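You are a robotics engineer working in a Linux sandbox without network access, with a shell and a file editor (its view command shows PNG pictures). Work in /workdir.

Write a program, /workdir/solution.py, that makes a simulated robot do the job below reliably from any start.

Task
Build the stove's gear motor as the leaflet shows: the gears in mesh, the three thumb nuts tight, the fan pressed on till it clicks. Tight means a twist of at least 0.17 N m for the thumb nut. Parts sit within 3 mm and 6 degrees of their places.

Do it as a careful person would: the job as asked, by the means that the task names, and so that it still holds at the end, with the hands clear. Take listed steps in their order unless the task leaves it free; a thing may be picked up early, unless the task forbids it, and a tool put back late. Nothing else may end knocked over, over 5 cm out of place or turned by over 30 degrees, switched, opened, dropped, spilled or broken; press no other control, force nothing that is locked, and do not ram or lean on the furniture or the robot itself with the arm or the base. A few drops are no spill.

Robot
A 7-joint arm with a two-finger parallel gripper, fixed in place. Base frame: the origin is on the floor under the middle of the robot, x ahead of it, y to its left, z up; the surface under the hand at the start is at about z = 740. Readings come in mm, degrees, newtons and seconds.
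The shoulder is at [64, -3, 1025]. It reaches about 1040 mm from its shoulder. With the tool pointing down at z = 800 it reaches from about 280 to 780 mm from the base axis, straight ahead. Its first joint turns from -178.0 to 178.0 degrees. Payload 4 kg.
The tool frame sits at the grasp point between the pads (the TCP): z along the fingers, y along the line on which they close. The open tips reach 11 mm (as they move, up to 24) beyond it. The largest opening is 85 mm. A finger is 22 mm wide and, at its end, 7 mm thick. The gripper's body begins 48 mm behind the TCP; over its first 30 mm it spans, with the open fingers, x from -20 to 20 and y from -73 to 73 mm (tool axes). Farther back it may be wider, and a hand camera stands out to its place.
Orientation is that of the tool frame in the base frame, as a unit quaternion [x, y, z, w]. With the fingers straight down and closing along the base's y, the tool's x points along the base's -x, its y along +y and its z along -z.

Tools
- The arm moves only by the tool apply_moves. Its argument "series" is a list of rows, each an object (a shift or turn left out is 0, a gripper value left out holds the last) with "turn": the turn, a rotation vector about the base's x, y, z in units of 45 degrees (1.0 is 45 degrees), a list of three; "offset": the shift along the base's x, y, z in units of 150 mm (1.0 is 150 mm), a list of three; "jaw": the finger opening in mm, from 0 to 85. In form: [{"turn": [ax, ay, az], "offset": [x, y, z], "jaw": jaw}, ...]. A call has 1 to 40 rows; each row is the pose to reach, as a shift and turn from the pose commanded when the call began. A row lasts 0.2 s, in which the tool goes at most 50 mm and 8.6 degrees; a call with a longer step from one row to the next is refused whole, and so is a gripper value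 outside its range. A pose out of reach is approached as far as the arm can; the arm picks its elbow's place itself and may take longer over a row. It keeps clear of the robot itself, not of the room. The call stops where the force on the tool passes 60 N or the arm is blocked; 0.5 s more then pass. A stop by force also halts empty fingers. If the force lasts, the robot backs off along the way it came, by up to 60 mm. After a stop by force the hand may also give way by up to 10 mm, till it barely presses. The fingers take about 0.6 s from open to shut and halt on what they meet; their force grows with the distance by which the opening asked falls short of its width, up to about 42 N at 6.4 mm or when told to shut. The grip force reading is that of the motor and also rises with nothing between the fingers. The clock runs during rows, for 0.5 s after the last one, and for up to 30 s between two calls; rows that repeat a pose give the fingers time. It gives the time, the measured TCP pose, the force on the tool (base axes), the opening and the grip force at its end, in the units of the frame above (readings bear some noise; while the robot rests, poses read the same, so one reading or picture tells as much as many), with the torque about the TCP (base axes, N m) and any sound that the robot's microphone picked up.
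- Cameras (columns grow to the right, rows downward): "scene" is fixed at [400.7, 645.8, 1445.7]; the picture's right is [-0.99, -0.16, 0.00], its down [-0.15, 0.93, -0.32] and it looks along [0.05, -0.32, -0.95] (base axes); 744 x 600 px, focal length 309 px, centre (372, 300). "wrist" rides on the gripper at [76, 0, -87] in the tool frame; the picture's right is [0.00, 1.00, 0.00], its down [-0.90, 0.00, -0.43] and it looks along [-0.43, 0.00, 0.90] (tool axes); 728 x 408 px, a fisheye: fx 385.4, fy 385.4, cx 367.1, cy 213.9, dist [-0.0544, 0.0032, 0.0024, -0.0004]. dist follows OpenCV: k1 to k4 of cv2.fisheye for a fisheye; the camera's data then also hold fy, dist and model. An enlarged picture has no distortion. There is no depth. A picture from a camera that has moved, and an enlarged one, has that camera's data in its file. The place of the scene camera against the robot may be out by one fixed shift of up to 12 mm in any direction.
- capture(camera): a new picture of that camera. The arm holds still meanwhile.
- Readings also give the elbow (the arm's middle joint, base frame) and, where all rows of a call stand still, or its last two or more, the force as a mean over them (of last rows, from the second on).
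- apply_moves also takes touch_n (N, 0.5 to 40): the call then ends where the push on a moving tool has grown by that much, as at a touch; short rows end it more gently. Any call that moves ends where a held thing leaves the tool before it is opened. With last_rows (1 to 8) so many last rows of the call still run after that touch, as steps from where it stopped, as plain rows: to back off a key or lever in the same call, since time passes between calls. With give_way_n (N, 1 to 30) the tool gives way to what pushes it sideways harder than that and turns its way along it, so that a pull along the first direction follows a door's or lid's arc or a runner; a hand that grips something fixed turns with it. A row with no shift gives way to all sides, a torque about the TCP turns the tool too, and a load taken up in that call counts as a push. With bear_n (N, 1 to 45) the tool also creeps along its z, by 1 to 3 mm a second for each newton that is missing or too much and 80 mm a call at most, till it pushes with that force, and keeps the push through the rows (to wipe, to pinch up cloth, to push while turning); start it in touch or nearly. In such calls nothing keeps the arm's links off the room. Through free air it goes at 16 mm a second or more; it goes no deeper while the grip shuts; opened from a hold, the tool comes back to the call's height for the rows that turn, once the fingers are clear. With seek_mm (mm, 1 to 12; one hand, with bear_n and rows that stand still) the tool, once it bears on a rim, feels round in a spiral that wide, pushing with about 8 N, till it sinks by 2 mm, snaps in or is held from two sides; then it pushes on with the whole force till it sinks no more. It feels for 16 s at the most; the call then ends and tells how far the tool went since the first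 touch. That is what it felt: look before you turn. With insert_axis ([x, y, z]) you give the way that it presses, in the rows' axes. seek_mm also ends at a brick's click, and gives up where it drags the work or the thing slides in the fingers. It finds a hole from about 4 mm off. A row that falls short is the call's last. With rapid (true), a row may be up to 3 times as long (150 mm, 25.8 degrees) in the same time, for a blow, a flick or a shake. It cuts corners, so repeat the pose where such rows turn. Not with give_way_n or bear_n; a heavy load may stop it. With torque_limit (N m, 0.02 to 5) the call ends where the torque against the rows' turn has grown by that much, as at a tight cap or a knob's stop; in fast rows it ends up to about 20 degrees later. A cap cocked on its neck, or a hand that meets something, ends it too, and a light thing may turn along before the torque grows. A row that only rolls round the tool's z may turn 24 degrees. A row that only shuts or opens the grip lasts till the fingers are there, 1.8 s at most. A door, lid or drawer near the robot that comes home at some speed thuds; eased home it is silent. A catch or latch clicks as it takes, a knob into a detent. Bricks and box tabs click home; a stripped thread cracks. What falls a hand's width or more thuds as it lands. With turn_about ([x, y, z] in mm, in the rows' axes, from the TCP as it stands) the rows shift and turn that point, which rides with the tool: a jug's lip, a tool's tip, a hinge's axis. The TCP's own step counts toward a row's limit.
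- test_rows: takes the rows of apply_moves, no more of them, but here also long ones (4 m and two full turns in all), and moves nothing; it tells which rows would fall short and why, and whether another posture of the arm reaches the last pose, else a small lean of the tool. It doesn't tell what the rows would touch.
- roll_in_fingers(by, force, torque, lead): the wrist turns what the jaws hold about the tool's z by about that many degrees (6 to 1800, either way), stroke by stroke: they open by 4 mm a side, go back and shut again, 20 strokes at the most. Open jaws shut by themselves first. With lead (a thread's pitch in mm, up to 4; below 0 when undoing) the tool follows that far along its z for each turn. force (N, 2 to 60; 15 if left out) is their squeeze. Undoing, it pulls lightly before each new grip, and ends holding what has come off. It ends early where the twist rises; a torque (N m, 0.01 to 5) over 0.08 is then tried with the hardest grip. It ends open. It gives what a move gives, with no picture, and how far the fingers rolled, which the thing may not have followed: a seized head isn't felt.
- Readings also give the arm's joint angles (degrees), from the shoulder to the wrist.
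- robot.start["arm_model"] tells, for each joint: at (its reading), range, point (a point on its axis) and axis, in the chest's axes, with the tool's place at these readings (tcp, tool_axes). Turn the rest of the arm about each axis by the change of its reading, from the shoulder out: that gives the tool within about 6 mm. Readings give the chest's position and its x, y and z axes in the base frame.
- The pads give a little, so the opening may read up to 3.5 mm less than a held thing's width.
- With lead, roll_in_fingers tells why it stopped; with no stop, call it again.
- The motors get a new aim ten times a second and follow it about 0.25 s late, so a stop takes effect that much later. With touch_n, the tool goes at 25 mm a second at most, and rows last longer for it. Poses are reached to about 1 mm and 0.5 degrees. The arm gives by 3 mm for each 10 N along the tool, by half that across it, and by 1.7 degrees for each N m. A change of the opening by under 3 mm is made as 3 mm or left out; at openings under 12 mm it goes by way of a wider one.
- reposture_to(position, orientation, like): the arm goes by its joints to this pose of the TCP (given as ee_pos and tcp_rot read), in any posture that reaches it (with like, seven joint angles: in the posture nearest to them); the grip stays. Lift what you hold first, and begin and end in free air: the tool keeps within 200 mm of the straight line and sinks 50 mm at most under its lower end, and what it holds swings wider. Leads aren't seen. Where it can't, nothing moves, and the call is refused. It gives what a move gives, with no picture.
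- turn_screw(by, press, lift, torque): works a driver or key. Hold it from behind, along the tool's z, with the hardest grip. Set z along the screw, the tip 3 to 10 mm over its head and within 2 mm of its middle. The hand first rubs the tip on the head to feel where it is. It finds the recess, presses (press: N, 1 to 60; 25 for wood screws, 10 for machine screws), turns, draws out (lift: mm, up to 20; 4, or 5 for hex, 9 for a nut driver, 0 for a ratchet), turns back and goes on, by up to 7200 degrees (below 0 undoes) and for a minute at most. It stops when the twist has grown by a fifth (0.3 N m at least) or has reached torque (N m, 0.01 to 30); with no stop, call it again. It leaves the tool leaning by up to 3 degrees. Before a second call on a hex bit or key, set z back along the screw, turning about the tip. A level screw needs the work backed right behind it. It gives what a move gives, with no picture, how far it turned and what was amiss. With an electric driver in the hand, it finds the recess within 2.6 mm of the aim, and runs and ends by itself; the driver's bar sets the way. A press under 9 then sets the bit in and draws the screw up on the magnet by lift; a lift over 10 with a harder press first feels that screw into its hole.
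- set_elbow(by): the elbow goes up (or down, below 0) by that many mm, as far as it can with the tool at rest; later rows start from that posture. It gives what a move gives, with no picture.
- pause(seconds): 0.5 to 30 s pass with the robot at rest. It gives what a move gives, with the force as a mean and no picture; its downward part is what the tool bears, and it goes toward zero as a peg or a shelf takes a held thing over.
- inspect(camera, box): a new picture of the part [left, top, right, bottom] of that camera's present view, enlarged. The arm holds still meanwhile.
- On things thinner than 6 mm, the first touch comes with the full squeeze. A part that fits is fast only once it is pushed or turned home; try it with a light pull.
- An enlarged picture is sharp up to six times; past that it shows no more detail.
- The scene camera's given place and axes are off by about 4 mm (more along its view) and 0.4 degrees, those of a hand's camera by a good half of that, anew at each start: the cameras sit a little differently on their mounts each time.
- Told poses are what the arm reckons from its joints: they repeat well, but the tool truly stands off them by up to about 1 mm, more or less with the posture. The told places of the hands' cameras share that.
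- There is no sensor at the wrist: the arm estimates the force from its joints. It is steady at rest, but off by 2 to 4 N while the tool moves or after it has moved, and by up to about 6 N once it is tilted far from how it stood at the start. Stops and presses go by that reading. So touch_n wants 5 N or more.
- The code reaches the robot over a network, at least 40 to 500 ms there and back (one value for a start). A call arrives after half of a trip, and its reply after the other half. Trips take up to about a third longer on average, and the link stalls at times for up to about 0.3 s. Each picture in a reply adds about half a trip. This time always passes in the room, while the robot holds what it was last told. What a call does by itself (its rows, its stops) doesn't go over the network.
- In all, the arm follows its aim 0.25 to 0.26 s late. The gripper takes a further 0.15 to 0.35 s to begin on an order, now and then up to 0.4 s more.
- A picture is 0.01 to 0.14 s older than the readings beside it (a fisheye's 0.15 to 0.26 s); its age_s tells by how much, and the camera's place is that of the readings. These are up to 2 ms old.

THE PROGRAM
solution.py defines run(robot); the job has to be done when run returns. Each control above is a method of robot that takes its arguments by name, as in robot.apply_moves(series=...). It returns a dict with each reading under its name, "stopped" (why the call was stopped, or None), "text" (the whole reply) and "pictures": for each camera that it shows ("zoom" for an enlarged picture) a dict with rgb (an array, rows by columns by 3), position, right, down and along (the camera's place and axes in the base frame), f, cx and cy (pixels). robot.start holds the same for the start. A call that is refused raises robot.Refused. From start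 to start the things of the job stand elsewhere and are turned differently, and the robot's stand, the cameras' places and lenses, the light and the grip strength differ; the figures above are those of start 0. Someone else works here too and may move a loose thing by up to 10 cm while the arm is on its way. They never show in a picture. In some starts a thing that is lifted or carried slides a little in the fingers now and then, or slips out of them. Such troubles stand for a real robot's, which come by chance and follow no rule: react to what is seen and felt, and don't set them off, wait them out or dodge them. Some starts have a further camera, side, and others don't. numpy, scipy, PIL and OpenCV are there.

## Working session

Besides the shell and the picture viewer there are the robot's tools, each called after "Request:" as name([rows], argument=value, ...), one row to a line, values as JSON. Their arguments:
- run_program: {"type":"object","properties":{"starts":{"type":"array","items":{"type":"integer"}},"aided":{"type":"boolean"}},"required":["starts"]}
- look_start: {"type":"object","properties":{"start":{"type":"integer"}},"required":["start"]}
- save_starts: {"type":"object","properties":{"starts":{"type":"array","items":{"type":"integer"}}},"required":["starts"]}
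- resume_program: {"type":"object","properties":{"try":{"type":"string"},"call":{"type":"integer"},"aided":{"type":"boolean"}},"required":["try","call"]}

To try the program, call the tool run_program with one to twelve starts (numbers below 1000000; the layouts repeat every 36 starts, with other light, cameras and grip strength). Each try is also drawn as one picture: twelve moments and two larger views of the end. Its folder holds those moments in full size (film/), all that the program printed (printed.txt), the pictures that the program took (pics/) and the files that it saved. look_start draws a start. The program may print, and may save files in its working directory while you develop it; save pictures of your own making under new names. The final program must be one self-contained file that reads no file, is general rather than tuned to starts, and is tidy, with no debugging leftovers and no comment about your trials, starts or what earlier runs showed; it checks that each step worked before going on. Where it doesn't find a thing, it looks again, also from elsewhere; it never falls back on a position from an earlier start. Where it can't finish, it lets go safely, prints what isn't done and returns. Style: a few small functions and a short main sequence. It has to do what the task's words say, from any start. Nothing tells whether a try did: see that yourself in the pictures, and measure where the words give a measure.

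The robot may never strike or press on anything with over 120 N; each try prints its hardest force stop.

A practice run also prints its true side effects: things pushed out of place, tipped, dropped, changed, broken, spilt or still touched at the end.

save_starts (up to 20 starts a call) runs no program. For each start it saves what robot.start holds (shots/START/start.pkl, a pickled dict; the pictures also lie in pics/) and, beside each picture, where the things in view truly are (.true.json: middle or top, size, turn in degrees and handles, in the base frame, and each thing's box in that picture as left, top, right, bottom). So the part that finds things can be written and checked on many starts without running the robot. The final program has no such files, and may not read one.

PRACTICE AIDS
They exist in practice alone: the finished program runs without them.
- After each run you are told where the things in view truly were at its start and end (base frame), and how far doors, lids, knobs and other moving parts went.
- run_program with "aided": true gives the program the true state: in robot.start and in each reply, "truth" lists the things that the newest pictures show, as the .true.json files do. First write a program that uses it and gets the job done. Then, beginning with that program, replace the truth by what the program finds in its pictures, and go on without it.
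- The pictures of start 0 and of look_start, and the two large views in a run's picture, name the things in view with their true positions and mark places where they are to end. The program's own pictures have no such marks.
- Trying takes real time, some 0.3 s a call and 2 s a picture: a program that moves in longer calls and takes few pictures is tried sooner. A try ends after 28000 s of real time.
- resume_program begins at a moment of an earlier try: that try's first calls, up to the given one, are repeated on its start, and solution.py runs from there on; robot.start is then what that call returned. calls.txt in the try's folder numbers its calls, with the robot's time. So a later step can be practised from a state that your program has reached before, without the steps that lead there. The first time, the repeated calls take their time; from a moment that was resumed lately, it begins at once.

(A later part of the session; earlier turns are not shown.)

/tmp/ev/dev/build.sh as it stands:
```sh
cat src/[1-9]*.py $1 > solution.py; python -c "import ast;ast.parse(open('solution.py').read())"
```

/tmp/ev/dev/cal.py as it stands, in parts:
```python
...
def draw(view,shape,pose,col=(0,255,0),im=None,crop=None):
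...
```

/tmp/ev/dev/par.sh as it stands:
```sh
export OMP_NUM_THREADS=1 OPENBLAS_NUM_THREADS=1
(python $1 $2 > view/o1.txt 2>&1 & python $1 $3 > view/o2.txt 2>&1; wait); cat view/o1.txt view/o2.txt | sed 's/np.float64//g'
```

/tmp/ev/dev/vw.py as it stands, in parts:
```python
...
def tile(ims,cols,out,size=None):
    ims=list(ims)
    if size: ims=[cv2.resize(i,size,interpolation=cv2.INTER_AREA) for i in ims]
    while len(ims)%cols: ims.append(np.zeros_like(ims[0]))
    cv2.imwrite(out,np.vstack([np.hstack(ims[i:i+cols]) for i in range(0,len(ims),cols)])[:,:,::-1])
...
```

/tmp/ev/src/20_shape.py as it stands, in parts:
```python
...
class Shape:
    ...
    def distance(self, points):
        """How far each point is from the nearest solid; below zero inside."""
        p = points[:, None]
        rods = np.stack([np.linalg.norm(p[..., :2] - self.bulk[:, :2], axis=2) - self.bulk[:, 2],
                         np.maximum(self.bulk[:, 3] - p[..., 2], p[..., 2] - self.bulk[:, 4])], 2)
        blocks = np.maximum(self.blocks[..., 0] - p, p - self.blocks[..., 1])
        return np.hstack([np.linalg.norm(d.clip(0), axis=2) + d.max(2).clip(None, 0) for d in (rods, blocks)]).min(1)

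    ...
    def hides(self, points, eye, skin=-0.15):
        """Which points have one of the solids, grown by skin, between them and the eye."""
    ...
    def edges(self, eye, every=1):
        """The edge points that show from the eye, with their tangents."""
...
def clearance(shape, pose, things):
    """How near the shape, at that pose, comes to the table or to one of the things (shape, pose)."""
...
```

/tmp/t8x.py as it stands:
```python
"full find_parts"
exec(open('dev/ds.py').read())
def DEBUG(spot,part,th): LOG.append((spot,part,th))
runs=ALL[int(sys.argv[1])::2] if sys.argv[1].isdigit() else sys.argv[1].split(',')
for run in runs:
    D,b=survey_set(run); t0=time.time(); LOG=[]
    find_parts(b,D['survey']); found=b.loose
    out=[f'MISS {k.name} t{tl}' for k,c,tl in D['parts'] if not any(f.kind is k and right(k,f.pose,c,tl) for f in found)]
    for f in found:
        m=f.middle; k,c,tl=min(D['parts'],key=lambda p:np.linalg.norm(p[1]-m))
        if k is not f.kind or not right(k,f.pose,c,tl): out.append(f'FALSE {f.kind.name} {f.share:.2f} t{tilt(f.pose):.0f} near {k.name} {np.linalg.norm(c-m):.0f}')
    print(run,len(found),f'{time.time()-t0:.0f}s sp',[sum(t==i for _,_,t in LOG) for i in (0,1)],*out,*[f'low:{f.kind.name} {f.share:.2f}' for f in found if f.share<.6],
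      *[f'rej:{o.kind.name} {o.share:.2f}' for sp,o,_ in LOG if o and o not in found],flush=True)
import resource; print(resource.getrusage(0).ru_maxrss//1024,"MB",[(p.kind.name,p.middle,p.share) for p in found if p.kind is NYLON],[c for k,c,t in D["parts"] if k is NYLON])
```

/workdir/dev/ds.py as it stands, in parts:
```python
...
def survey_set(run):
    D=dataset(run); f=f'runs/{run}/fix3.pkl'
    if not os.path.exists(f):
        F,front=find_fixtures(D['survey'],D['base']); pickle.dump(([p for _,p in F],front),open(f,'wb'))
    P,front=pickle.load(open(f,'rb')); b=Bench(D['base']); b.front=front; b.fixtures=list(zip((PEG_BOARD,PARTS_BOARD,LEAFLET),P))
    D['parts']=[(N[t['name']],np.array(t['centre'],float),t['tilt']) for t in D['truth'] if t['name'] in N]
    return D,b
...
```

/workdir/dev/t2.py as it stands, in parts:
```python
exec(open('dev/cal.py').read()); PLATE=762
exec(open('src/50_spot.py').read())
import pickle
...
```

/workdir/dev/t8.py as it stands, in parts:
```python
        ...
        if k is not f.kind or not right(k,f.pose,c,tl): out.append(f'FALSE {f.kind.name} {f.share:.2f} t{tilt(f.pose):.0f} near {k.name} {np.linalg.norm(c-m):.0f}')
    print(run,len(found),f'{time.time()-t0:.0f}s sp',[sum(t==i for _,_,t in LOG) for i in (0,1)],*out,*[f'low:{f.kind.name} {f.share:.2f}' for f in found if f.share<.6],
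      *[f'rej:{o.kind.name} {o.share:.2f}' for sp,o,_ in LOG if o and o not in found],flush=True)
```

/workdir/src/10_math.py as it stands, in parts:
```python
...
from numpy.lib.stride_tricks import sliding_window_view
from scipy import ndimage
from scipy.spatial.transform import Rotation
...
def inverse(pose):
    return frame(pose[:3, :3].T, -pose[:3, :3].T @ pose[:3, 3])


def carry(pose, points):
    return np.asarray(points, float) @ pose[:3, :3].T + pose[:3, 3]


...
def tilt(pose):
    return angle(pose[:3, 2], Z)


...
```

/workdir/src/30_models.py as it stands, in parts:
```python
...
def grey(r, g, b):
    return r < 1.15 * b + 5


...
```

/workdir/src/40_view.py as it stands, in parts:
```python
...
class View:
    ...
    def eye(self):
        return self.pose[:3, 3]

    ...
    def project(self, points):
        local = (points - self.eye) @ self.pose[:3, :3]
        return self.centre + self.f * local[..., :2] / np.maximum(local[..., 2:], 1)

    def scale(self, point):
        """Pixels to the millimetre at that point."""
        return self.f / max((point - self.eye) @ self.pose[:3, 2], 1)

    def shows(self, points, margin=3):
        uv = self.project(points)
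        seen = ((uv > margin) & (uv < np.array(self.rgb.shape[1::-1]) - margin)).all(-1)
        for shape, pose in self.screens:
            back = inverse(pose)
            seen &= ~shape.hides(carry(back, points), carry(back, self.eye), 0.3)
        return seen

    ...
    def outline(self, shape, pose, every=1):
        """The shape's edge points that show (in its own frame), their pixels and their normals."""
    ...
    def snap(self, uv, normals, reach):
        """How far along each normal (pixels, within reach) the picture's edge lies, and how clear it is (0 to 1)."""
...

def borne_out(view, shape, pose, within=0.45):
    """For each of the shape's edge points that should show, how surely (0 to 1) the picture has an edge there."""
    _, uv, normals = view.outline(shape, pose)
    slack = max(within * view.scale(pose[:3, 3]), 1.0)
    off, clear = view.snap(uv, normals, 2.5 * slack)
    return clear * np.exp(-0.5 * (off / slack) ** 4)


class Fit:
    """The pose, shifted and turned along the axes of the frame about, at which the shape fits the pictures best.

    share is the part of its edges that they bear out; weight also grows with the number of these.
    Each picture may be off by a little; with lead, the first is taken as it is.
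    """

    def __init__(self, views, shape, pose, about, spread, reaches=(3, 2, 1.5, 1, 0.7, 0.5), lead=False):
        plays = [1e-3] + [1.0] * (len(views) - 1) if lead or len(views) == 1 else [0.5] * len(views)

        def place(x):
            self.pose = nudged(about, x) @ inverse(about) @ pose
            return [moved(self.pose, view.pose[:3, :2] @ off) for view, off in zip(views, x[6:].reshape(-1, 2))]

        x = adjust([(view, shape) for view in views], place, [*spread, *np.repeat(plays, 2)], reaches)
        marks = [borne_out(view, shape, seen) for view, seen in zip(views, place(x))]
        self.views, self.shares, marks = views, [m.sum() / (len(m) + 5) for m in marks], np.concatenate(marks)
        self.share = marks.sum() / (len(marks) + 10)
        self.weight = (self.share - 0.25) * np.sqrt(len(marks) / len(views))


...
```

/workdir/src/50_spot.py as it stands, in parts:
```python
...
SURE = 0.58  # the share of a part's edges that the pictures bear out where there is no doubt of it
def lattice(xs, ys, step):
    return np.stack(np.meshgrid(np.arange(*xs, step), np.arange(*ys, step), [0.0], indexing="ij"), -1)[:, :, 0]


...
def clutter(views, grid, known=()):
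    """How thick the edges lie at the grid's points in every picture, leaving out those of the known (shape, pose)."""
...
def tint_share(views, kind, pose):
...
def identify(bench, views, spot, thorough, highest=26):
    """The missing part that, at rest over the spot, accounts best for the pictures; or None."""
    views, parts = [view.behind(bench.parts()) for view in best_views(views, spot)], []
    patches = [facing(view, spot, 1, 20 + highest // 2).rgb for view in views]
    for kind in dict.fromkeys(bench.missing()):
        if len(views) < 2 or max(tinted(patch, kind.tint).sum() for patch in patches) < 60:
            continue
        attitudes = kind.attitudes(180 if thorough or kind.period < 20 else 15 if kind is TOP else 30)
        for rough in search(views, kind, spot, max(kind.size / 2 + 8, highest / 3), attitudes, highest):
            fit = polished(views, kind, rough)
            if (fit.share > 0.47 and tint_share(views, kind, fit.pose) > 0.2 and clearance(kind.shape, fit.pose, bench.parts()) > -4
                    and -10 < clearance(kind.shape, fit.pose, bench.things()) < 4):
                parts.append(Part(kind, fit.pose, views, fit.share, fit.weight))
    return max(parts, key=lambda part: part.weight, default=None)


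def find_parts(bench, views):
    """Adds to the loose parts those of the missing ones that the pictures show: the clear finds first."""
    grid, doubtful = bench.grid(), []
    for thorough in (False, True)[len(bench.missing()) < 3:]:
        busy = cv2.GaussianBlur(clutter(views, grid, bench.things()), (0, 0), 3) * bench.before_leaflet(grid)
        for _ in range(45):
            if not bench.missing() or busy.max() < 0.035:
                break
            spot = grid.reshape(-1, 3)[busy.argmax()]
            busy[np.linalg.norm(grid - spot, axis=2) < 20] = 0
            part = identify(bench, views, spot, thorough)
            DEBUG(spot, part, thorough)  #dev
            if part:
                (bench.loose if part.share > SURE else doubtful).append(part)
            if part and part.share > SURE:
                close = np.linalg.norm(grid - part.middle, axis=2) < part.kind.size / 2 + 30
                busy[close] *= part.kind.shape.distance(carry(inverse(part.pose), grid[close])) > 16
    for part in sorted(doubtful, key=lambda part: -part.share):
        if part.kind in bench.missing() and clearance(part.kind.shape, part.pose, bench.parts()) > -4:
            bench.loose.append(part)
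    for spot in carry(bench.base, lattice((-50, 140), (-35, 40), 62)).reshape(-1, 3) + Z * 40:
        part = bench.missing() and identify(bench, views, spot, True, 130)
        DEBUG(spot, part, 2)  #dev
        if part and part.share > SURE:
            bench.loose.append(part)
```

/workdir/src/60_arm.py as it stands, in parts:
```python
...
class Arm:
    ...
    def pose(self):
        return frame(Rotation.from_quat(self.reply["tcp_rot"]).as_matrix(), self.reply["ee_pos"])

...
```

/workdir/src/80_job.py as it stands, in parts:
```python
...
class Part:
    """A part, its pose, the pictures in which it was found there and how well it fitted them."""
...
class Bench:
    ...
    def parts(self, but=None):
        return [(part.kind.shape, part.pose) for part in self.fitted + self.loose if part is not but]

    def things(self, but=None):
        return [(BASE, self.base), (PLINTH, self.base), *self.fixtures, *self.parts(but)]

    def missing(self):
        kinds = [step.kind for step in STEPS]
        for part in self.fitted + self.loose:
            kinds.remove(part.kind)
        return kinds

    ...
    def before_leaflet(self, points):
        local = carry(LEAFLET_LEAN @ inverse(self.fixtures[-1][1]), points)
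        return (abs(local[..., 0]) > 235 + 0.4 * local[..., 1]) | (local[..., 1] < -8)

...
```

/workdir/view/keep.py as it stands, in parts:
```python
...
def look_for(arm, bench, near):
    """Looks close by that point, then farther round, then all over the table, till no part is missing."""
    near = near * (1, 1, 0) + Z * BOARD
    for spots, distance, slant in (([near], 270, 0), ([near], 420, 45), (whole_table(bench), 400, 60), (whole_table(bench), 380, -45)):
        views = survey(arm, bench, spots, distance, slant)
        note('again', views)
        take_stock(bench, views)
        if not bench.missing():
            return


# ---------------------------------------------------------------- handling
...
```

```bash
cd /workdir; python - <<'E'
s=open('src/40_view.py').read()
s=s.replace('''            seen &= ~shape.hides(carry(back, points), carry(back, self.eye), 0.3)''','''            seen[seen] = ~shape.hides(carry(back, points[seen]), carry(back, self.eye), 0.3)''')
open('src/40_view.py','w').write(s)
s=open('src/50_spot.py').read()
a=s.index('def find_parts(')
s=s[:a]+'''def finds_on_table(bench, views, thorough):
    """What seems to lie at the places where the pictures have edges that nothing known accounts for."""
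    grid = bench.grid()
    busy = cv2.GaussianBlur(clutter(views, grid, bench.things()), (0, 0), 3) * bench.before_leaflet(grid)
    for _ in range(45):
        if not bench.missing() or busy.max() < 0.035:
            break
        spot = grid.reshape(-1, 3)[busy.argmax()]
        busy[np.linalg.norm(grid - spot, axis=2) < 20] = 0
        part = identify(bench, views, spot, thorough)
        DEBUG(spot, part, thorough)  #dev
        if part:
            yield part
        if part and part.share > SURE:
            close = np.linalg.norm(grid - part.middle, axis=2) < part.kind.size / 2 + 30
            busy[close] *= part.kind.shape.distance(carry(inverse(part.pose), grid[close])) > 16


def finds_on_base(bench, views):
    spots = carry(bench.base, lattice((-50, 140), (-35, 40), 62)).reshape(-1, 3) + Z * 40
    return filter(None, (identify(bench, views, spot, True, 130) for spot in spots if bench.missing()))


def find_parts(bench, views):
    """Adds to the loose parts those of the missing ones that the pictures show: the clearest finds first."""
    rounds = [(finds_on_table(bench, views, False), SURE), (finds_on_table(bench, views, True), 0), (finds_on_base(bench, views), SURE)]
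    for finds, least_share in rounds[len(bench.missing()) < 3:]:
        unclear = []
        for part in finds:
            (bench.loose if part.share > (0.65 if tilt(part.pose) < 12 else 0.75) else unclear).append(part)
        for part in sorted(unclear, key=lambda part: -part.weight):
            if part.share > least_share and part.kind in bench.missing() and clearance(part.kind.shape, part.pose, bench.parts()) > -4:
                bench.loose.append(part)
'''
s=s.replace('''    grid = bench.grid()
    busy =''','''    if not bench.missing():
        return
    grid = bench.grid()
    busy =''')
open('src/50_spot.py','w').write(s)
E
sh dev/par.sh /tmp/t8x.py 017_start61 011_start27; sh dev/build.sh dev/r3.py
```

```text
017_start61 15 68s sp [16, 0] rej:nylon gear 0.63
340 MB [('nylon gear', array([285.87, 663.66, 754.77]), (0.7542153958966069))] [array([286., 663., 755.])]
011_start27 15 148s sp [40, 26] MISS sleeve t64 FALSE sleeve 0.64 t86 near sleeve 6 low:bush 0.57 rej:bush 0.57 rej:rotor 0.64 rej:nylon gear 0.55 rej:nylon gear 0.50 rej:nylon gear 0.60 rej:sleeve 0.57 rej:nylon gear 0.64 rej:sleeve 0.57 rej:nylon gear 0.70 rej:nylon gear 0.61 rej:bush 0.57 rej:nylon gear 0.61 rej:nylon gear 0.61 rej:bush 0.57 rej:bush 0.57 rej:bush 0.57 rej:sleeve 0.47 rej:sleeve 0.57 rej:sleeve 0.57 rej:bush 0.57 rej:bush 0.57
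410 MB [('nylon gear', array([445.56, 132.5 , 753.15]), (0.6128675807253419))] [array([447., 133., 753.])]
```

```bash
cd /workdir; cat > dev/t27.py <<'E'
exec(open('dev/ds.py').read())
LOG=[]
def DEBUG(spot,part,th):
    if part: LOG.append(part)
D,b=survey_set(sys.argv[1])
for p in finds_on_table(b,D['survey'],False):
    if p.share > (0.65 if tilt(p.pose) < 12 else 0.75): b.loose.append(p)
ims=[]
for f in LOG:
    k=f.kind;c=f.middle
    if f not in b.loose and not any(q[0] is k and np.linalg.norm(q[1]-c)<8 for q in D['parts']):
        print(k.name,round(f.share,2),round(f.weight,1),round(tilt(f.pose)),carry(inverse(b.base),c),len(f.views))
        for v in f.views[:2]:
            im=draw(v,k.shape,f.pose); uv=v.project(c); h=(k.size*.6+8)*v.scale(c); s=260/(2*h)
            ims.append(cv2.warpAffine(im,np.array([[s,0,130-s*uv[0]],[0,s,130-s*uv[1]]]),(260,260)))
tile(ims[:18],6,'view/a.png')
E
python dev/t27.py 011_start27
```

```text
nylon gear 0.55 4.0 100 [-29.88 -58.41  16.84] 3
nylon gear 0.5 3.6 99 [-15.37 -56.75   7.67] 3
nylon gear 0.6 4.9 100 [ -4.88 -59.19  20.56] 3
nylon gear 0.64 5.8 102 [  5.68 -53.56  -0.12] 3
nylon gear 0.7 6.8 101 [ 99.42 -59.23  12.95] 2
nylon gear 0.61 5.5 105 [-389.88 -229.82   -0.49] 2
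nylon gear 0.61 5.5 105 [-391.26 -228.56    4.45] 2
nylon gear 0.61 5.4 104 [-390.22 -229.72   -0.09] 2
```

View /workdir/view/a.png

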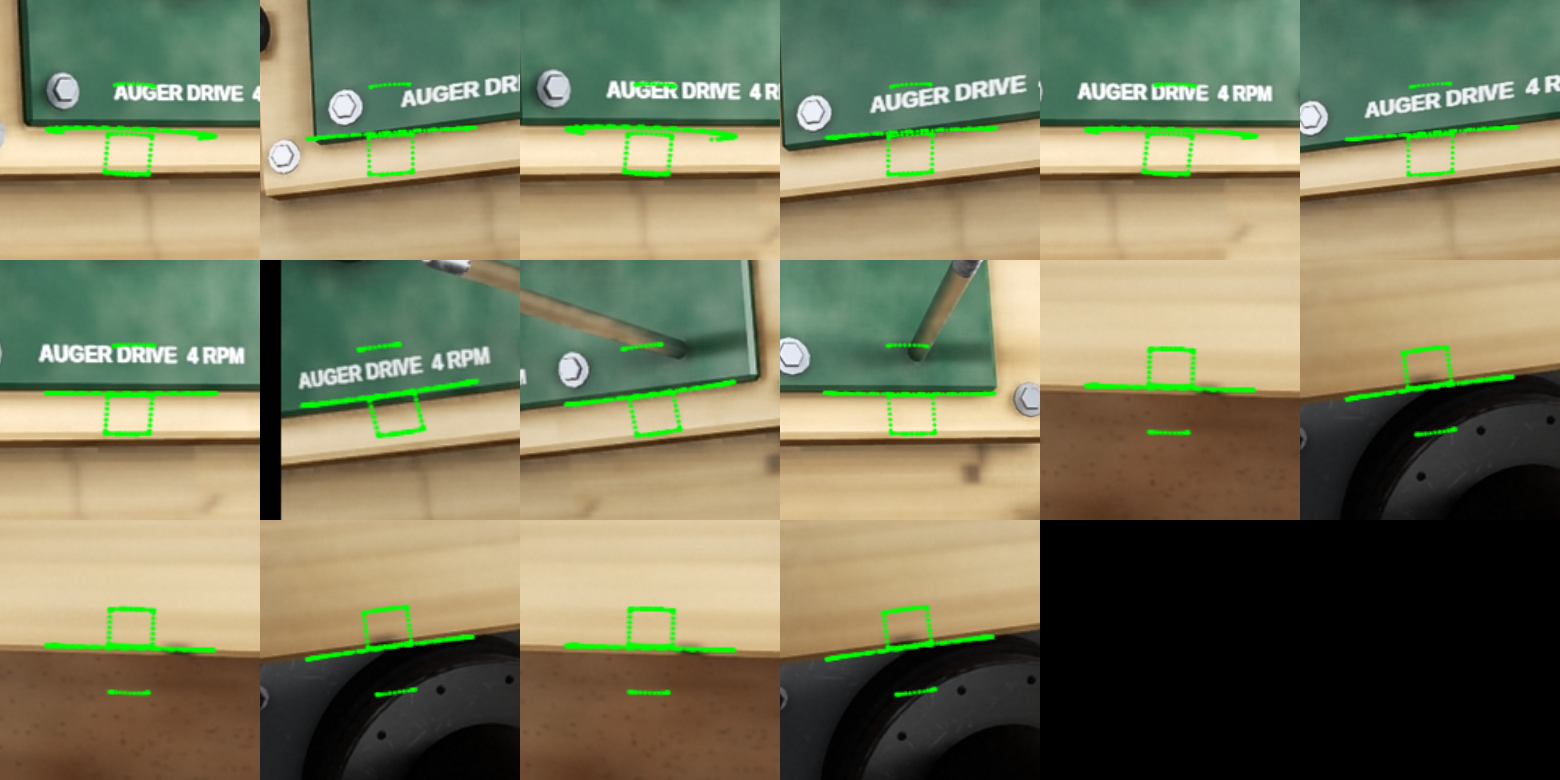

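```bash
cd /workdir; python - <<'E'
s=open('src/40_view.py').read()
a=s.index('def borne_out('); b=s.index('class Fit')
s=s[:a]+'''def borne_out(view, shape, pose):
    """How surely (0 to 1) the picture has an edge at each of the shape's edge points, and at those that run the worst way."""
    _, uv, normals = view.outline(shape, pose)
    slack = max(0.45 * view.scale(pose[:3, 3]), 1.0)
    off, clear = view.snap(uv, normals, 2.5 * slack)
    marks = clear * np.exp(-0.5 * (off / slack) ** 4)
    return marks, linalg.eigvalsh(normals.T * marks @ normals, normals.T @ normals + np.eye(2))[0]


'''+s[b:]
s=s.replace('''        marks = [borne_out(view, shape, seen) for view, seen in zip(views, place(x))]
        self.views, self.shares, marks = views, [m.sum() / (len(m) + 5) for m in marks], np.concatenate(marks)
''','''        marks, worst = zip(*(borne_out(view, shape, seen) for view, seen in zip(views, place(x))))
        self.shares, self.crosswise, marks = [m.sum() / (len(m) + 5) for m in marks], np.mean(worst), np.concatenate(marks)
''')
s=s.replace('''    share is the part of its edges that they bear out; weight also grows with the number of these.
''','''    share is the part of its edges that they bear out, crosswise that of those running the worst way;
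    weight grows with the share and with the number of edges.
''')
open('src/40_view.py','w').write(s)
s=open('src/10_math.py').read()
s=s.replace('from scipy import ndimage','from scipy import linalg, ndimage')
open('src/10_math.py','w').write(s)
s=open('src/30_models.py').read()
s=s.replace('    return r < 1.15 * b + 5','    return (r < 1.15 * b + 5) & (g < 1.2 * r + 8)')
open('src/30_models.py','w').write(s)
s=open('src/50_spot.py').read()
s=s.replace('''            if (fit.share > 0.47 and tint_share(views, kind, fit.pose) > 0.2 and clearance(kind.shape, fit.pose, bench.parts()) > -4
                    and -10 < clearance(kind.shape, fit.pose, bench.things()) < 4):
                parts.append(Part(kind, fit.pose, views, fit.share, fit.weight))
''','''            if (fit.share > 0.47 and fit.crosswise > 0.3 and tint_share(views, kind, fit.pose) > 0.2
                    and clearance(kind.shape, fit.pose, bench.parts()) > -4 and -10 < clearance(kind.shape, fit.pose, bench.things()) < 4):
                parts.append(Part(kind, fit.pose, views, fit.share, fit.weight))
                parts[-1].fit = fit  #dev
''')
open('src/50_spot.py','w').write(s)
s=open('dev/t8.py').read()
s=s.replace("*[f'low:{f.kind.name} {f.share:.2f}' for f in found if f.share<.6],","*[f'low:{f.kind.name} {f.share:.2f}/{f.fit.crosswise:.2f}/{tint_share(f.views,f.kind,f.pose):.1f}' for f in found if f.share<.6 or f.fit.crosswise<.5 or tint_share(f.views,f.kind,f.pose)<.45],")
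s=s.replace("*[f'rej:{o.kind.name} {o.share:.2f}' for sp,o,_ in LOG if o and o not in found]","*{f'rej:{o.kind.name} {o.share:.2f}/{o.fit.crosswise:.2f}' for sp,o,_ in LOG if o and all(np.linalg.norm(o.middle-f.middle)>6 or f.kind is not o.kind for f in found)}")
open('dev/t8.py','w').write(s)
E
sh dev/par.sh dev/t8.py 017_start61,011_start29 011_start27; sh dev/build.sh dev/r3.py
```

```text
017_start61 15 65s sp [16, 0]
011_start29 15 143s sp [38, 0] rej:sleeve 0.52/0.44 rej:sleeve 0.47/0.42
011_start27 15 148s sp [41, 26] MISS sleeve t64 FALSE sleeve 0.64 t86 near sleeve 6 low:nut 0.61/0.58/0.4 low:bush 0.57/0.54/0.8 rej:sleeve 0.57/0.48
```

Request:
run_program(starts=[45,46,65,48,51,57,67,64,71,49,55,63], aided=true)

```text
start 45: the program ran to its end; ended at 1849 s after 563 calls; force stops 0; side effects: none; picture: runs/020_start45/film.png
truly, at the start (base frame, mm): flanged bush middle [234.0, 741.0, 747.0], turned -70.0 degrees; output gear middle [68.0, 499.0, 781.0], turned 120.0 degrees; brass gear middle [449.0, 605.0, 758.0], turned 46.0 degrees; nylon gear middle [321.0, 408.0, 753.0], turned 71.0 degrees; spacer sleeve middle [245.0, 639.0, 777.0], turned 173.0 degrees; spacer sleeve middle [383.0, 516.0, 748.0], turned -52.0 degrees; spacer sleeve middle [258.0, 467.0, 777.0], turned 142.0 degrees; motor rotor middle [316.0, 715.0, 780.0], turned 24.0 degrees; top plate middle [735.0, 196.0, 775.0], turned -47.0 degrees; motor coil middle [574.0, 91.0, 767.0], turned 116.0 degrees; bearing bridge middle [369.0, 225.0, 759.0], turned 24.0 degrees; thumb nut middle [551.0, 226.0, 747.0], turned 163.0 degrees; thumb nut middle [778.0, -58.0, 747.0], turned 28.0 degrees; thumb nut middle [618.0, -49.0, 747.0], turned -35.0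 degrees; cooling fan middle [469.0, 125.0, 750.0], turned -32.0 degrees; peg board middle [210.0, 523.0, 761.0], turned -51.0 degrees
truly, at the end (base frame, mm): output gear middle [471.0, 392.0, 806.0], turned 76.0 degrees; brass gear middle [496.0, 366.0, 796.0], turned 95.0 degrees; nylon gear middle [522.0, 341.0, 801.0], turned 49.0 degrees; spacer sleeve middle [576.0, 349.0, 789.0], turned 129.0 degrees; spacer sleeve middle [514.0, 286.0, 789.0], turned -16.0 degrees; spacer sleeve middle [440.0, 423.0, 789.0], turned 171.0 degrees; motor rotor middle [546.0, 318.0, 835.0], turned -6.0 degrees; top plate middle [497.0, 366.0, 826.0], turned -45.0 degrees; motor coil middle [556.0, 307.0, 839.0], turned -45.0 degrees; bearing bridge middle [546.0, 317.0, 842.0], turned -45.0 degrees; thumb nut middle [440.0, 423.0, 830.0], turned -82.0 degrees; thumb nut middle [514.0, 286.0, 865.0], turned 81.0 degrees; thumb nut middle [577.0, 348.0, 865.0], turned -5.0 degrees; cooling fan middle [546.0, 318.0, 876.0], turned -15.0 degrees; gear motor leaflet middle [757.0, 472.0, 873.0], turned -50.0 degrees; parts board middle [703.0, 124.0, 752.0], turned -47.0 degrees
The gear motor is built.

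start 46: the simulator could not run this start; take another

start 65: the program ran to its end; ended at 1957 s after 599 calls; force stops 0; side effects: none; picture: runs/020_start65/film.png
truly, at the start (base frame, mm): flanged bush middle [311.0, 565.0, 747.0], turned 57.0 degrees; output gear middle [276.0, 716.0, 759.0], turned -135.0 degrees; brass gear middle [252.0, 369.0, 758.0], turned -129.0 degrees; nylon gear middle [575.0, 445.0, 753.0], turned 94.0 degrees; spacer sleeve middle [296.0, 436.0, 765.0], turned 4.0 degrees; spacer sleeve middle [230.0, 423.0, 748.0], turned 28.0 degrees; spacer sleeve middle [186.0, 494.0, 777.0], turned -60.0 degrees; motor rotor middle [352.0, 679.0, 780.0], turned 35.0 degrees; top plate middle [693.0, 228.0, 775.0], turned -47.0 degrees; motor coil middle [447.0, 190.0, 754.0], turned -131.0 degrees; bearing bridge middle [322.0, 274.0, 759.0], turned -125.0 degrees; thumb nut middle [783.0, 106.0, 759.0], turned -134.0 degrees; thumb nut middle [731.0, 42.0, 759.0], turned 79.0 degrees; thumb nut middle [768.0, 7.0, 747.0], turned 10.0 degrees; cooling fan middle [588.0, -17.0, 750.0], turned -177.0 degrees
truly, at the end (base frame, mm): output gear middle [435.0, 428.0, 806.0], turned 10.0 degrees; brass gear middle [461.0, 402.0, 796.0], turned -85.0 degrees; nylon gear middle [487.0, 376.0, 801.0], turned 104.0 degrees; spacer sleeve middle [404.0, 459.0, 789.0], turned 35.0 degrees; spacer sleeve middle [479.0, 322.0, 789.0], turned -8.0 degrees; spacer sleeve middle [542.0, 383.0, 789.0], turned -90.0 degrees; motor rotor middle [510.0, 352.0, 835.0], turned 20.0 degrees; top plate middle [461.0, 401.0, 826.0], turned -45.0 degrees; motor coil middle [521.0, 342.0, 839.0], turned -45.0 degrees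; bearing bridge middle [511.0, 352.0, 842.0], turned -45.0 degrees; thumb nut middle [404.0, 458.0, 830.0], turned -133.0 degrees; thumb nut middle [541.0, 384.0, 865.0], turned 126.0 degrees; thumb nut middle [479.0, 321.0, 865.0], turned 60.0 degrees; cooling fan middle [510.0, 352.0, 876.0], turned -134.0 degrees; parts board middle [662.0, 156.0, 752.0], turned -47.0 degrees; gear motor leaflet middle [624.0, 652.0, 873.0], turned -39.0 degrees
The gear motor is built.

start 48: the program ran to its end; ended at 1925 s after 572 calls; force stops 0; side effects: none; picture: runs/020_start48/film.png
truly, at the start (base frame, mm): flanged bush middle [309.0, 252.0, 747.0], turned 155.0 degrees; output gear middle [266.0, 608.0, 781.0], turned 91.0 degrees; brass gear middle [642.0, 424.0, 758.0], turned 66.0 degrees; nylon gear middle [496.0, 502.0, 754.0], turned 109.0 degrees; spacer sleeve middle [441.0, 570.0, 765.0], turned -2.0 degrees; spacer sleeve middle [147.0, 462.0, 765.0], turned 160.0 degrees; spacer sleeve middle [223.0, 356.0, 765.0], turned -154.0 degrees; motor rotor middle [436.0, 263.0, 780.0], turned 108.0 degrees; top plate middle [813.0, 177.0, 775.0], turned -38.0 degrees; motor coil middle [485.0, 217.0, 754.0], turned -57.0 degrees; bearing bridge middle [750.0, 57.0, 771.0], turned -38.0 degrees; thumb nut middle [904.0, 39.0, 759.0], turned 58.0 degrees; thumb nut middle [689.0, -89.0, 747.0], turned 32.0 degrees; thumb nut middle [693.0, 224.0, 747.0], turned 96.0 degrees; cooling fan middle [892.0, -88.0, 750.0], turned -131.0 degrees
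truly, at the end (base frame, mm): output gear middle [542.0, 321.0, 807.0], turned 46.0 degrees; brass gear middle [567.0, 296.0, 796.0], turned 127.0 degrees; nylon gear middle [593.0, 270.0, 801.0], turned 98.0 degrees; spacer sleeve middle [511.0, 352.0, 789.0], turned -62.0 degrees; spacer sleeve middle [586.0, 215.0, 789.0], turned 100.0 degrees; spacer sleeve middle [647.0, 277.0, 789.0], turned 175.0 degrees; motor rotor middle [617.0, 246.0, 835.0], turned 124.0 degrees; top plate middle [568.0, 295.0, 826.0], turned -45.0 degrees; motor coil middle [627.0, 236.0, 839.0], turned -45.0 degrees; bearing bridge middle [616.0, 246.0, 842.0], turned -46.0 degrees; thumb nut middle [648.0, 277.0, 865.0], turned 134.0 degrees; thumb nut middle [585.0, 215.0, 865.0], turned 82.0 degrees; thumb nut middle [511.0, 352.0, 830.0], turned -180.0 degrees; cooling fan middle [617.0, 246.0, 876.0], turned -135.0 degrees; parts board middle [794.0, 101.0, 752.0], turned -38.0 degrees; gear motor leaflet middle [759.0, 578.0, 873.0], turned -45.0 degrees
The gear motor is built.

start 51: the program ran to its end; ended at 2095 s after 628 calls; force stops 0; side effects: none; picture: runs/020_start51/film.png
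truly, at the start (base frame, mm): flanged bush middle [619.0, 268.0, 759.0], turned 105.0 degrees; output gear middle [401.0, 239.0, 781.0], turned -58.0 degrees; brass gear middle [331.0, 22.0, 758.0], turned -133.0 degrees; nylon gear middle [607.0, -118.0, 753.0], turned 172.0 degrees; spacer sleeve middle [402.0, -25.0, 765.0], turned -62.0 degrees; spacer sleeve middle [363.0, 309.0, 765.0], turned 135.0 degrees; spacer sleeve middle [561.0, 156.0, 777.0], turned -150.0 degrees; motor rotor middle [382.0, -117.0, 780.0], turned -47.0 degrees; top plate middle [609.0, -439.0, 775.0], turned -88.0 degrees; motor coil middle [355.0, -210.0, 754.0], turned 16.0 degrees; bearing bridge middle [568.0, -642.0, 766.0], turned 150.0 degrees; thumb nut middle [283.0, -263.0, 747.0], turned 115.0 degrees; thumb nut middle [464.0, -630.0, 752.0], turned -1.0 degrees; thumb nut middle [608.0, -277.0, 747.0], turned 3.0 degrees; cooling fan middle [304.0, -339.0, 750.0], turned -53.0 degrees; peg board middle [509.0, 177.0, 761.0], turned -94.0 degrees
truly, at the end (base frame, mm): output gear middle [511.0, -107.0, 807.0], turned -105.0 degrees; brass gear middle [510.0, -142.0, 796.0], turned -168.0 degrees; nylon gear middle [510.0, -178.0, 801.0], turned 177.0 degrees; spacer sleeve middle [510.0, -62.0, 789.0], turned -106.0 degrees; spacer sleeve middle [466.0, -211.0, 789.0], turned -128.0 degrees; motor rotor middle [510.0, -212.0, 835.0], turned -21.0 degrees; top plate middle [510.0, -143.0, 826.0], turned -90.0 degrees; motor coil middle [510.0, -227.0, 839.0], turned -90.0 degrees; bearing bridge middle [510.0, -212.0, 842.0], turned -90.0 degrees; thumb nut middle [554.0, -212.0, 865.0], turned 135.0 degrees; thumb nut middle [466.0, -212.0, 865.0], turned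 -158.0 degrees; thumb nut middle [510.0, -62.0, 830.0], turned 22.0 degrees; cooling fan middle [510.0, -212.0, 876.0], turned -30.0 degrees; gear motor leaflet middle [805.0, -84.0, 873.0], turned -104.0 degrees; parts board middle [538.0, -473.0, 752.0], turned -88.0 degrees
a part slipped from the fingers; looking again
The gear motor is built.

start 57: the simulator could not run this start; take another

start 67: the simulator could not run this start; take another

start 64: the simulator could not run this start; take another

start 71: the program ran to its end; ended at 2387 s after 687 calls; force stops 0; side effects: none; picture: runs/020_start71/film.png
truly, at the start (base frame, mm): flanged bush middle [313.0, 651.0, 747.0], turned 0.0 degrees; output gear middle [497.0, 468.0, 781.0], turned -32.0 degrees; brass gear middle [248.0, 522.0, 770.0], turned 82.0 degrees; nylon gear middle [175.0, 348.0, 753.0], turned -159.0 degrees; spacer sleeve middle [145.0, 596.0, 777.0], turned 83.0 degrees; spacer sleeve middle [122.0, 504.0, 777.0], turned 56.0 degrees; spacer sleeve middle [363.0, 304.0, 765.0], turned 45.0 degrees; motor rotor middle [356.0, 167.0, 780.0], turned -139.0 degrees; top plate middle [735.0, 98.0, 775.0], turned -43.0 degrees; motor coil middle [634.0, 280.0, 762.0], turned -30.0 degrees; bearing bridge middle [516.0, 67.0, 766.0], turned 100.0 degrees; thumb nut middle [825.0, 162.0, 747.0], turned -10.0 degrees; thumb nut middle [834.0, -7.0, 759.0], turned -15.0 degrees; thumb nut middle [631.0, -158.0, 747.0], turned 86.0 degrees; cooling fan middle [773.0, -103.0, 762.0], turned 24.0 degrees; parts board middle [709.0, 24.0, 752.0], turned -43.0 degrees
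truly, at the end (base frame, mm): output gear middle [471.0, 321.0, 807.0], turned -29.0 degrees; brass gear middle [496.0, 295.0, 796.0], turned -11.0 degrees; nylon gear middle [522.0, 270.0, 801.0], turned 158.0 degrees; motor rotor middle [546.0, 246.0, 835.0], turned -123.0 degrees; top plate middle [497.0, 295.0, 826.0], turned -45.0 degrees; motor coil middle [557.0, 236.0, 839.0], turned -45.0 degrees; bearing bridge middle [546.0, 246.0, 842.0], turned 135.0 degrees; thumb nut middle [440.0, 352.0, 830.0], turned 7.0 degrees; thumb nut middle [577.0, 278.0, 865.0], turned -30.0 degrees; thumb nut middle [515.0, 215.0, 865.0], turned 140.0 degrees; cooling fan middle [546.0, 246.0, 876.0], turned 58.0 degrees; parts board middle [709.0, 24.0, 752.0], turned -43.0 degrees; gear motor leaflet middle [628.0, 583.0, 873.0], turned -51.0 degrees
the nut is not where it was; looking again
The gear motor is built.

start 49: the program did not end by itself; ended at 141 s after 85 calls; force stops 0; side effects: none; picture: runs/020_start49/film.png
truly, at the start (base frame, mm): flanged bush middle [327.0, 393.0, 759.0], turned -77.0 degrees; output gear middle [500.0, 347.0, 781.0], turned 67.0 degrees; brass gear middle [430.0, 271.0, 759.0], turned 131.0 degrees; nylon gear middle [457.0, 61.0, 753.0], turned 169.0 degrees; spacer sleeve middle [262.0, 311.0, 765.0], turned -88.0 degrees; spacer sleeve middle [551.0, 425.0, 748.0], turned -51.0 degrees; spacer sleeve middle [462.0, 446.0, 777.0], turned -120.0 degrees; motor rotor middle [363.0, 197.0, 780.0], turned 69.0 degrees; top plate middle [826.0, -10.0, 775.0], turned -54.0 degrees; motor coil middle [714.0, 261.0, 754.0], turned -138.0 degrees; bearing bridge middle [596.0, 21.0, 759.0],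 turned -172.0 degrees; thumb nut middle [899.0, 100.0, 747.0], turned 68.0 degrees; thumb nut middle [646.0, -149.0, 747.0], turned -20.0 degrees; thumb nut middle [845.0, -219.0, 752.0], turned -82.0 degrees; cooling fan middle [898.0, -148.0, 762.0], turned -115.0 degrees
truly, at the end (base frame, mm): flanged bush middle [327.0, 393.0, 759.0], turned -77.0 degrees; output gear middle [500.0, 347.0, 781.0], turned 67.0 degrees; brass gear middle [430.0, 271.0, 759.0], turned 131.0 degrees; nylon gear middle [457.0, 61.0, 753.0], turned 169.0 degrees; spacer sleeve middle [262.0, 311.0, 765.0], turned -88.0 degrees; spacer sleeve middle [551.0, 425.0, 748.0], turned -51.0 degrees; spacer sleeve middle [462.0, 446.0, 777.0], turned -120.0 degrees; motor rotor middle [363.0, 197.0, 780.0], turned 69.0 degrees; top plate middle [826.0, -10.0, 775.0], turned -54.0 degrees; motor coil middle [714.0, 261.0, 754.0], turned -138.0 degrees; bearing bridge middle [596.0, 21.0, 759.0], turned -172.0 degrees; thumb nut middle [646.0, -149.0, 747.0], turned -20.0 degrees; thumb nut middle [845.0, -219.0, 752.0], turned -82.0 degrees; cooling fan middle [898.0, -148.0, 762.0], turned -115.0 degrees; peg board middle [373.0, 428.0, 761.0], turned -49.0 degrees; gear motor leaflet middle [773.0, 434.0, 873.0], turned -40.0 degrees

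start 55: the program ran to its end; ended at 1969 s after 570 calls; force stops 0; side effects: none; picture: runs/020_start55/film.png
truly, at the start (base frame, mm): flanged bush middle [439.0, 94.0, 759.0], turned 23.0 degrees; output gear middle [553.0, 194.0, 792.0], turned -77.0 degrees; brass gear middle [622.0, 311.0, 758.0], turned 172.0 degrees; nylon gear middle [533.0, 34.0, 765.0], turned 57.0 degrees; spacer sleeve middle [611.0, -25.0, 765.0], turned 88.0 degrees; spacer sleeve middle [333.0, 38.0, 748.0], turned 164.0 degrees; spacer sleeve middle [381.0, -9.0, 765.0], turned -24.0 degrees; motor rotor middle [387.0, 213.0, 792.0], turned -83.0 degrees; top plate middle [600.0, -392.0, 775.0], turned -97.0 degrees; motor coil middle [414.0, -322.0, 769.0], turned -143.0 degrees; bearing bridge middle [342.0, -182.0, 759.0], turned -93.0 degrees; thumb nut middle [310.0, -404.0, 747.0], turned -113.0 degrees; thumb nut middle [442.0, -250.0, 747.0], turned -15.0 degrees; thumb nut middle [429.0, -144.0, 751.0], turned 23.0 degrees; cooling fan middle [588.0, -550.0, 762.0], turned -122.0 degrees; parts board middle [524.0, -415.0, 752.0], turned -97.0 degrees
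truly, at the end (base frame, mm): output gear middle [510.0, -56.0, 807.0], turned -96.0 degrees; brass gear middle [510.0, -93.0, 796.0], turned 80.0 degrees; nylon gear middle [510.0, -128.0, 801.0], turned 30.0 degrees; spacer sleeve middle [510.0, -12.0, 789.0], turned 43.0 degrees; spacer sleeve middle [466.0, -162.0, 789.0], turned -119.0 degrees; spacer sleeve middle [554.0, -162.0, 789.0], turned -39.0 degrees; motor rotor middle [510.0, -162.0, 835.0], turned -102.0 degrees; top plate middle [510.0, -93.0, 826.0], turned -90.0 degrees; motor coil middle [510.0, -177.0, 839.0], turned -90.0 degrees; bearing bridge middle [510.0, -162.0, 842.0], turned -90.0 degrees; thumb nut middle [466.0, -162.0, 865.0], turned -47.0 degrees; thumb nut middle [510.0, -12.0, 830.0], turned 87.0 degrees; thumb nut middle [554.0, -162.0, 865.0], turned -97.0 degrees; cooling fan middle [510.0, -162.0, 876.0], turned -90.0 degrees; parts board middle [524.0, -415.0, 752.0], turned -97.0 degrees; gear motor leaflet middle [822.0, -42.0, 873.0], turned -92.0 degrees
The gear motor is built.

start 63: the program ran to its end; ended at 1933 s after 626 calls; force stops 0; side effects: none; picture: runs/020_start63/film.png
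truly, at the start (base frame, mm): flanged bush middle [176.0, 479.0, 747.0], turned -42.0 degrees; output gear middle [532.0, 453.0, 781.0], turned -16.0 degrees; brass gear middle [412.0, 589.0, 758.0], turned 35.0 degrees; nylon gear middle [447.0, 133.0, 753.0], turned 98.0 degrees; spacer sleeve middle [359.0, 648.0, 748.0], turned 130.0 degrees; spacer sleeve middle [308.0, 248.0, 765.0], turned -26.0 degrees; spacer sleeve middle [426.0, 344.0, 758.0], turned 34.0 degrees; motor rotor middle [445.0, 419.0, 792.0], turned -49.0 degrees; top plate middle [795.0, 129.0, 775.0], turned -43.0 degrees; motor coil middle [587.0, -6.0, 758.0], turned -90.0 degrees; bearing bridge middle [677.0, 268.0, 759.0], turned 7.0 degrees; thumb nut middle [750.0, -141.0, 747.0], turned -152.0 degrees; thumb nut middle [670.0, -63.0, 747.0], turned -53.0 degrees; thumb nut middle [557.0, 92.0, 747.0], turned 14.0 degrees; cooling fan middle [883.0, 25.0, 762.0], turned 55.0 degrees; parts board middle [769.0, 55.0, 752.0], turned -43.0 degrees
truly, at the end (base frame, mm): output gear middle [506.0, 286.0, 807.0], turned -35.0 degrees; brass gear middle [532.0, 260.0, 796.0], turned -46.0 degrees; nylon gear middle [557.0, 235.0, 801.0], turned 111.0 degrees; spacer sleeve middle [550.0, 179.0, 789.0], turned 0.0 degrees; spacer sleeve middle [613.0, 242.0, 789.0], turned -42.0 degrees; spacer sleeve middle [475.0, 317.0, 789.0], turned 135.0 degrees; motor rotor middle [581.0, 211.0, 835.0], turned -38.0 degrees; top plate middle [532.0, 260.0, 826.0], turned -45.0 degrees; motor coil middle [592.0, 200.0, 839.0], turned -45.0 degrees; bearing bridge middle [581.0, 211.0, 842.0], turned -45.0 degrees; thumb nut middle [550.0, 180.0, 865.0], turned -146.0 degrees; thumb nut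 middle [612.0, 242.0, 865.0], turned -51.0 degrees; thumb nut middle [475.0, 317.0, 830.0], turned 35.0 degrees; cooling fan middle [581.0, 211.0, 876.0], turned 118.0 degrees; parts board middle [769.0, 55.0, 752.0], turned -43.0 degrees; gear motor leaflet middle [715.0, 531.0, 873.0], turned -52.0 degrees
The gear motor is built.
```

```bash
cd /workdir; grep -h HEARD runs/020*/log.txt | sort | uniq -c; grep -B7 -A9 TROUBLE runs/020_start67/log.txt | cut -c1-250; echo; grep -B5 -A5 TROUBLE runs/020_start71/log.txt | cut -c1-200; echo;  grep -B3 -A6 TROUBLE runs/020_start51/log.txt | cut -c1-200; grep -h "^ found" runs/020*/log.txt | awk '{for(i=1;i<=NF;i++) if($i=="at") s=$(i-1); if (s<0.62) print}'
```

```text
      7   HEARD heard: snap
  pushed (-0.35 -0.53 0.10) 49.70 None 
 seated share 0.71 off -0.46 [err -1 0 -1 t0]
== step 1 output gear t 371.40 call 159
pick output gear grip (0.00 0.00 45.0) 0.00 share (0.87 0.84 0.79) moved 0.38 tilt 0.00 z 752.00
   short by (0.02 -0.00 17.2) (0.04 0.13 -0.23) joints (25.7 35.3 40.2 102.2 -27.8 52.8 26.9) planned (-0.68 32.9 0.00 102.1 0.11 45.2 0.72) F (0.90 0.50 1.0) 
  putting back
   short by (1.3 0.74 18.7) (-0.22 -0.06 -0.32) joints (40.7 62.4 30.9 44.3 -27.9 78.5 12.8) planned (31.1 61.8 0.00 45.2 0.00 73.0 0.61) F (0.10 0.20 1.2) 
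TROUBLE the arm did not get there (row 13: TOUCH jaw 11.60 at (636.1 347.7 841.3) t 412.90
 on seat? 0.10 14.71
 found output gear 0.82 at (662.2 337.7 778.0) tilt 28.71 [err 0 -0 0 t29]
 doubt output gear
 found output gear 0.83 at (662.0 337.8 777.3) tilt 28.74 [err 0 -0 -1 t29]
pick output gear grip (0.00 0.00 45.0) -15.00 share (0.86 0.81 0.79 0.87) moved 0.49 tilt 28.84 z 742.09
 sight share 0.83 0.85 slid (-0.70 -0.06 -0.02) (0.21 0.11 0.29) host (0.18 0.17 0.00)
  above off (0.11 0.42 14.7) F -0.30 jaw 11.60 
  lowered off (0.01 -0.28 -0.49) F 4.80 jaw 11.60 
 seated share 0.86 off -0.01 [err 0 -0 -1 t0]

== step 11 nut t 1386.90 call 486
pick nut grip (0.00 0.00 9.7) -15.00 share (0.67 0.71 0.62 0.70) moved 0.26 tilt 0.00 z 740.00
 set down (468.4 93.0 747.1) tilt 0.34 off 1.09 None
 found nut 0.70 at (468.3 92.7 747.1) tilt 0.00 [err 0 -0 0 t0]
pick nut grip (0.00 0.00 9.7) 0.00 share (0.01 0.74 0.63 0.69) moved 0.01 tilt 0.00 z 740.00
TROUBLE the nut is not where it was jaw 33.20 at (468.3 92.7 792.9) t 1476.50
 found nut 0.76 at (555.1 107.3 747.2) tilt 0.00 [err 0 0 0 t0]
pick nut grip (0.00 0.00 9.7) 0.00 share (0.76 0.71 0.76 0.78) moved 0.57 tilt 0.00 z 740.00
 sight share 0.72 0.73 slid (0.09 -0.20 -0.01) (0.01 -0.11 -0.00) host (0.14 0.23 0.00)
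  above off (-0.10 0.41 10.6) F -0.30 jaw 24.40 
  lowered off (-0.45 -0.08 6.0) F 0.10 jaw 24.40 

 seated share 0.71 off 0.71 [err 0 0 1 t0]
== step 6 sleeve t 702.60 call 304
pick sleeve grip (0.00 0.00 42.0) 0.00 share (0.80 0.65 0.82) moved 0.75 tilt 0.00 z 740.00
TROUBLE a part slipped from the fingers jaw 0.00 at (507.5 -9.7 895.2) t 728.90
 found sleeve 0.58 at (497.3 20.0 747.2) tilt 90.48 [err -1 0 -1 t90]
pick sleeve grip (0.00 0.00 30.0) -60.00 share (0.83 0.49 0.57 0.62) moved 0.98 tilt 89.95 z 747.84
 set down (626.2 -5.8 765.7) tilt 0.69 off 0.23 None
 found sleeve 0.80 at (626.7 -5.8 765.2) tilt 0.00 [err 117 56 -24 t0]
pick sleeve grip (0.00 0.00 42.0) 0.00 share (0.84 0.76 0.73 0.91) moved 0.23 tilt 0.00 z 740.00
 sight share 0.64 0.64 slid (-0.28 -0.26 0.01) (-0.02 -0.20 -0.01) host (-0.18 0.29 -0.00)
 found brass gear 0.61 at (331.0 21.7 757.8) tilt 0.00 [err -0 -0 -0 t0]
 found sleeve 0.61 at (560.4 155.6 777.2) tilt 0.00 [err -1 -0 0 t0]
 found nut 0.60 at (464.1 -630.0 751.3) tilt 87.73 [err 0 0 -1 t90]
 found nylon gear 0.61 at (606.9 -118.0 753.2) tilt 0.00 [err -0 0 0 t0]
 found nut 0.60 at (463.8 -629.7 751.9) tilt 90.12 [err -0 0 -0 t90]
 found sleeve 0.58 at (497.3 20.0 747.2) tilt 90.48 [err -1 0 -1 t90]
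 found nylon gear 0.55 at (174.9 347.9 753.2) tilt 0.00 [err -0 -0 0 t0]
```

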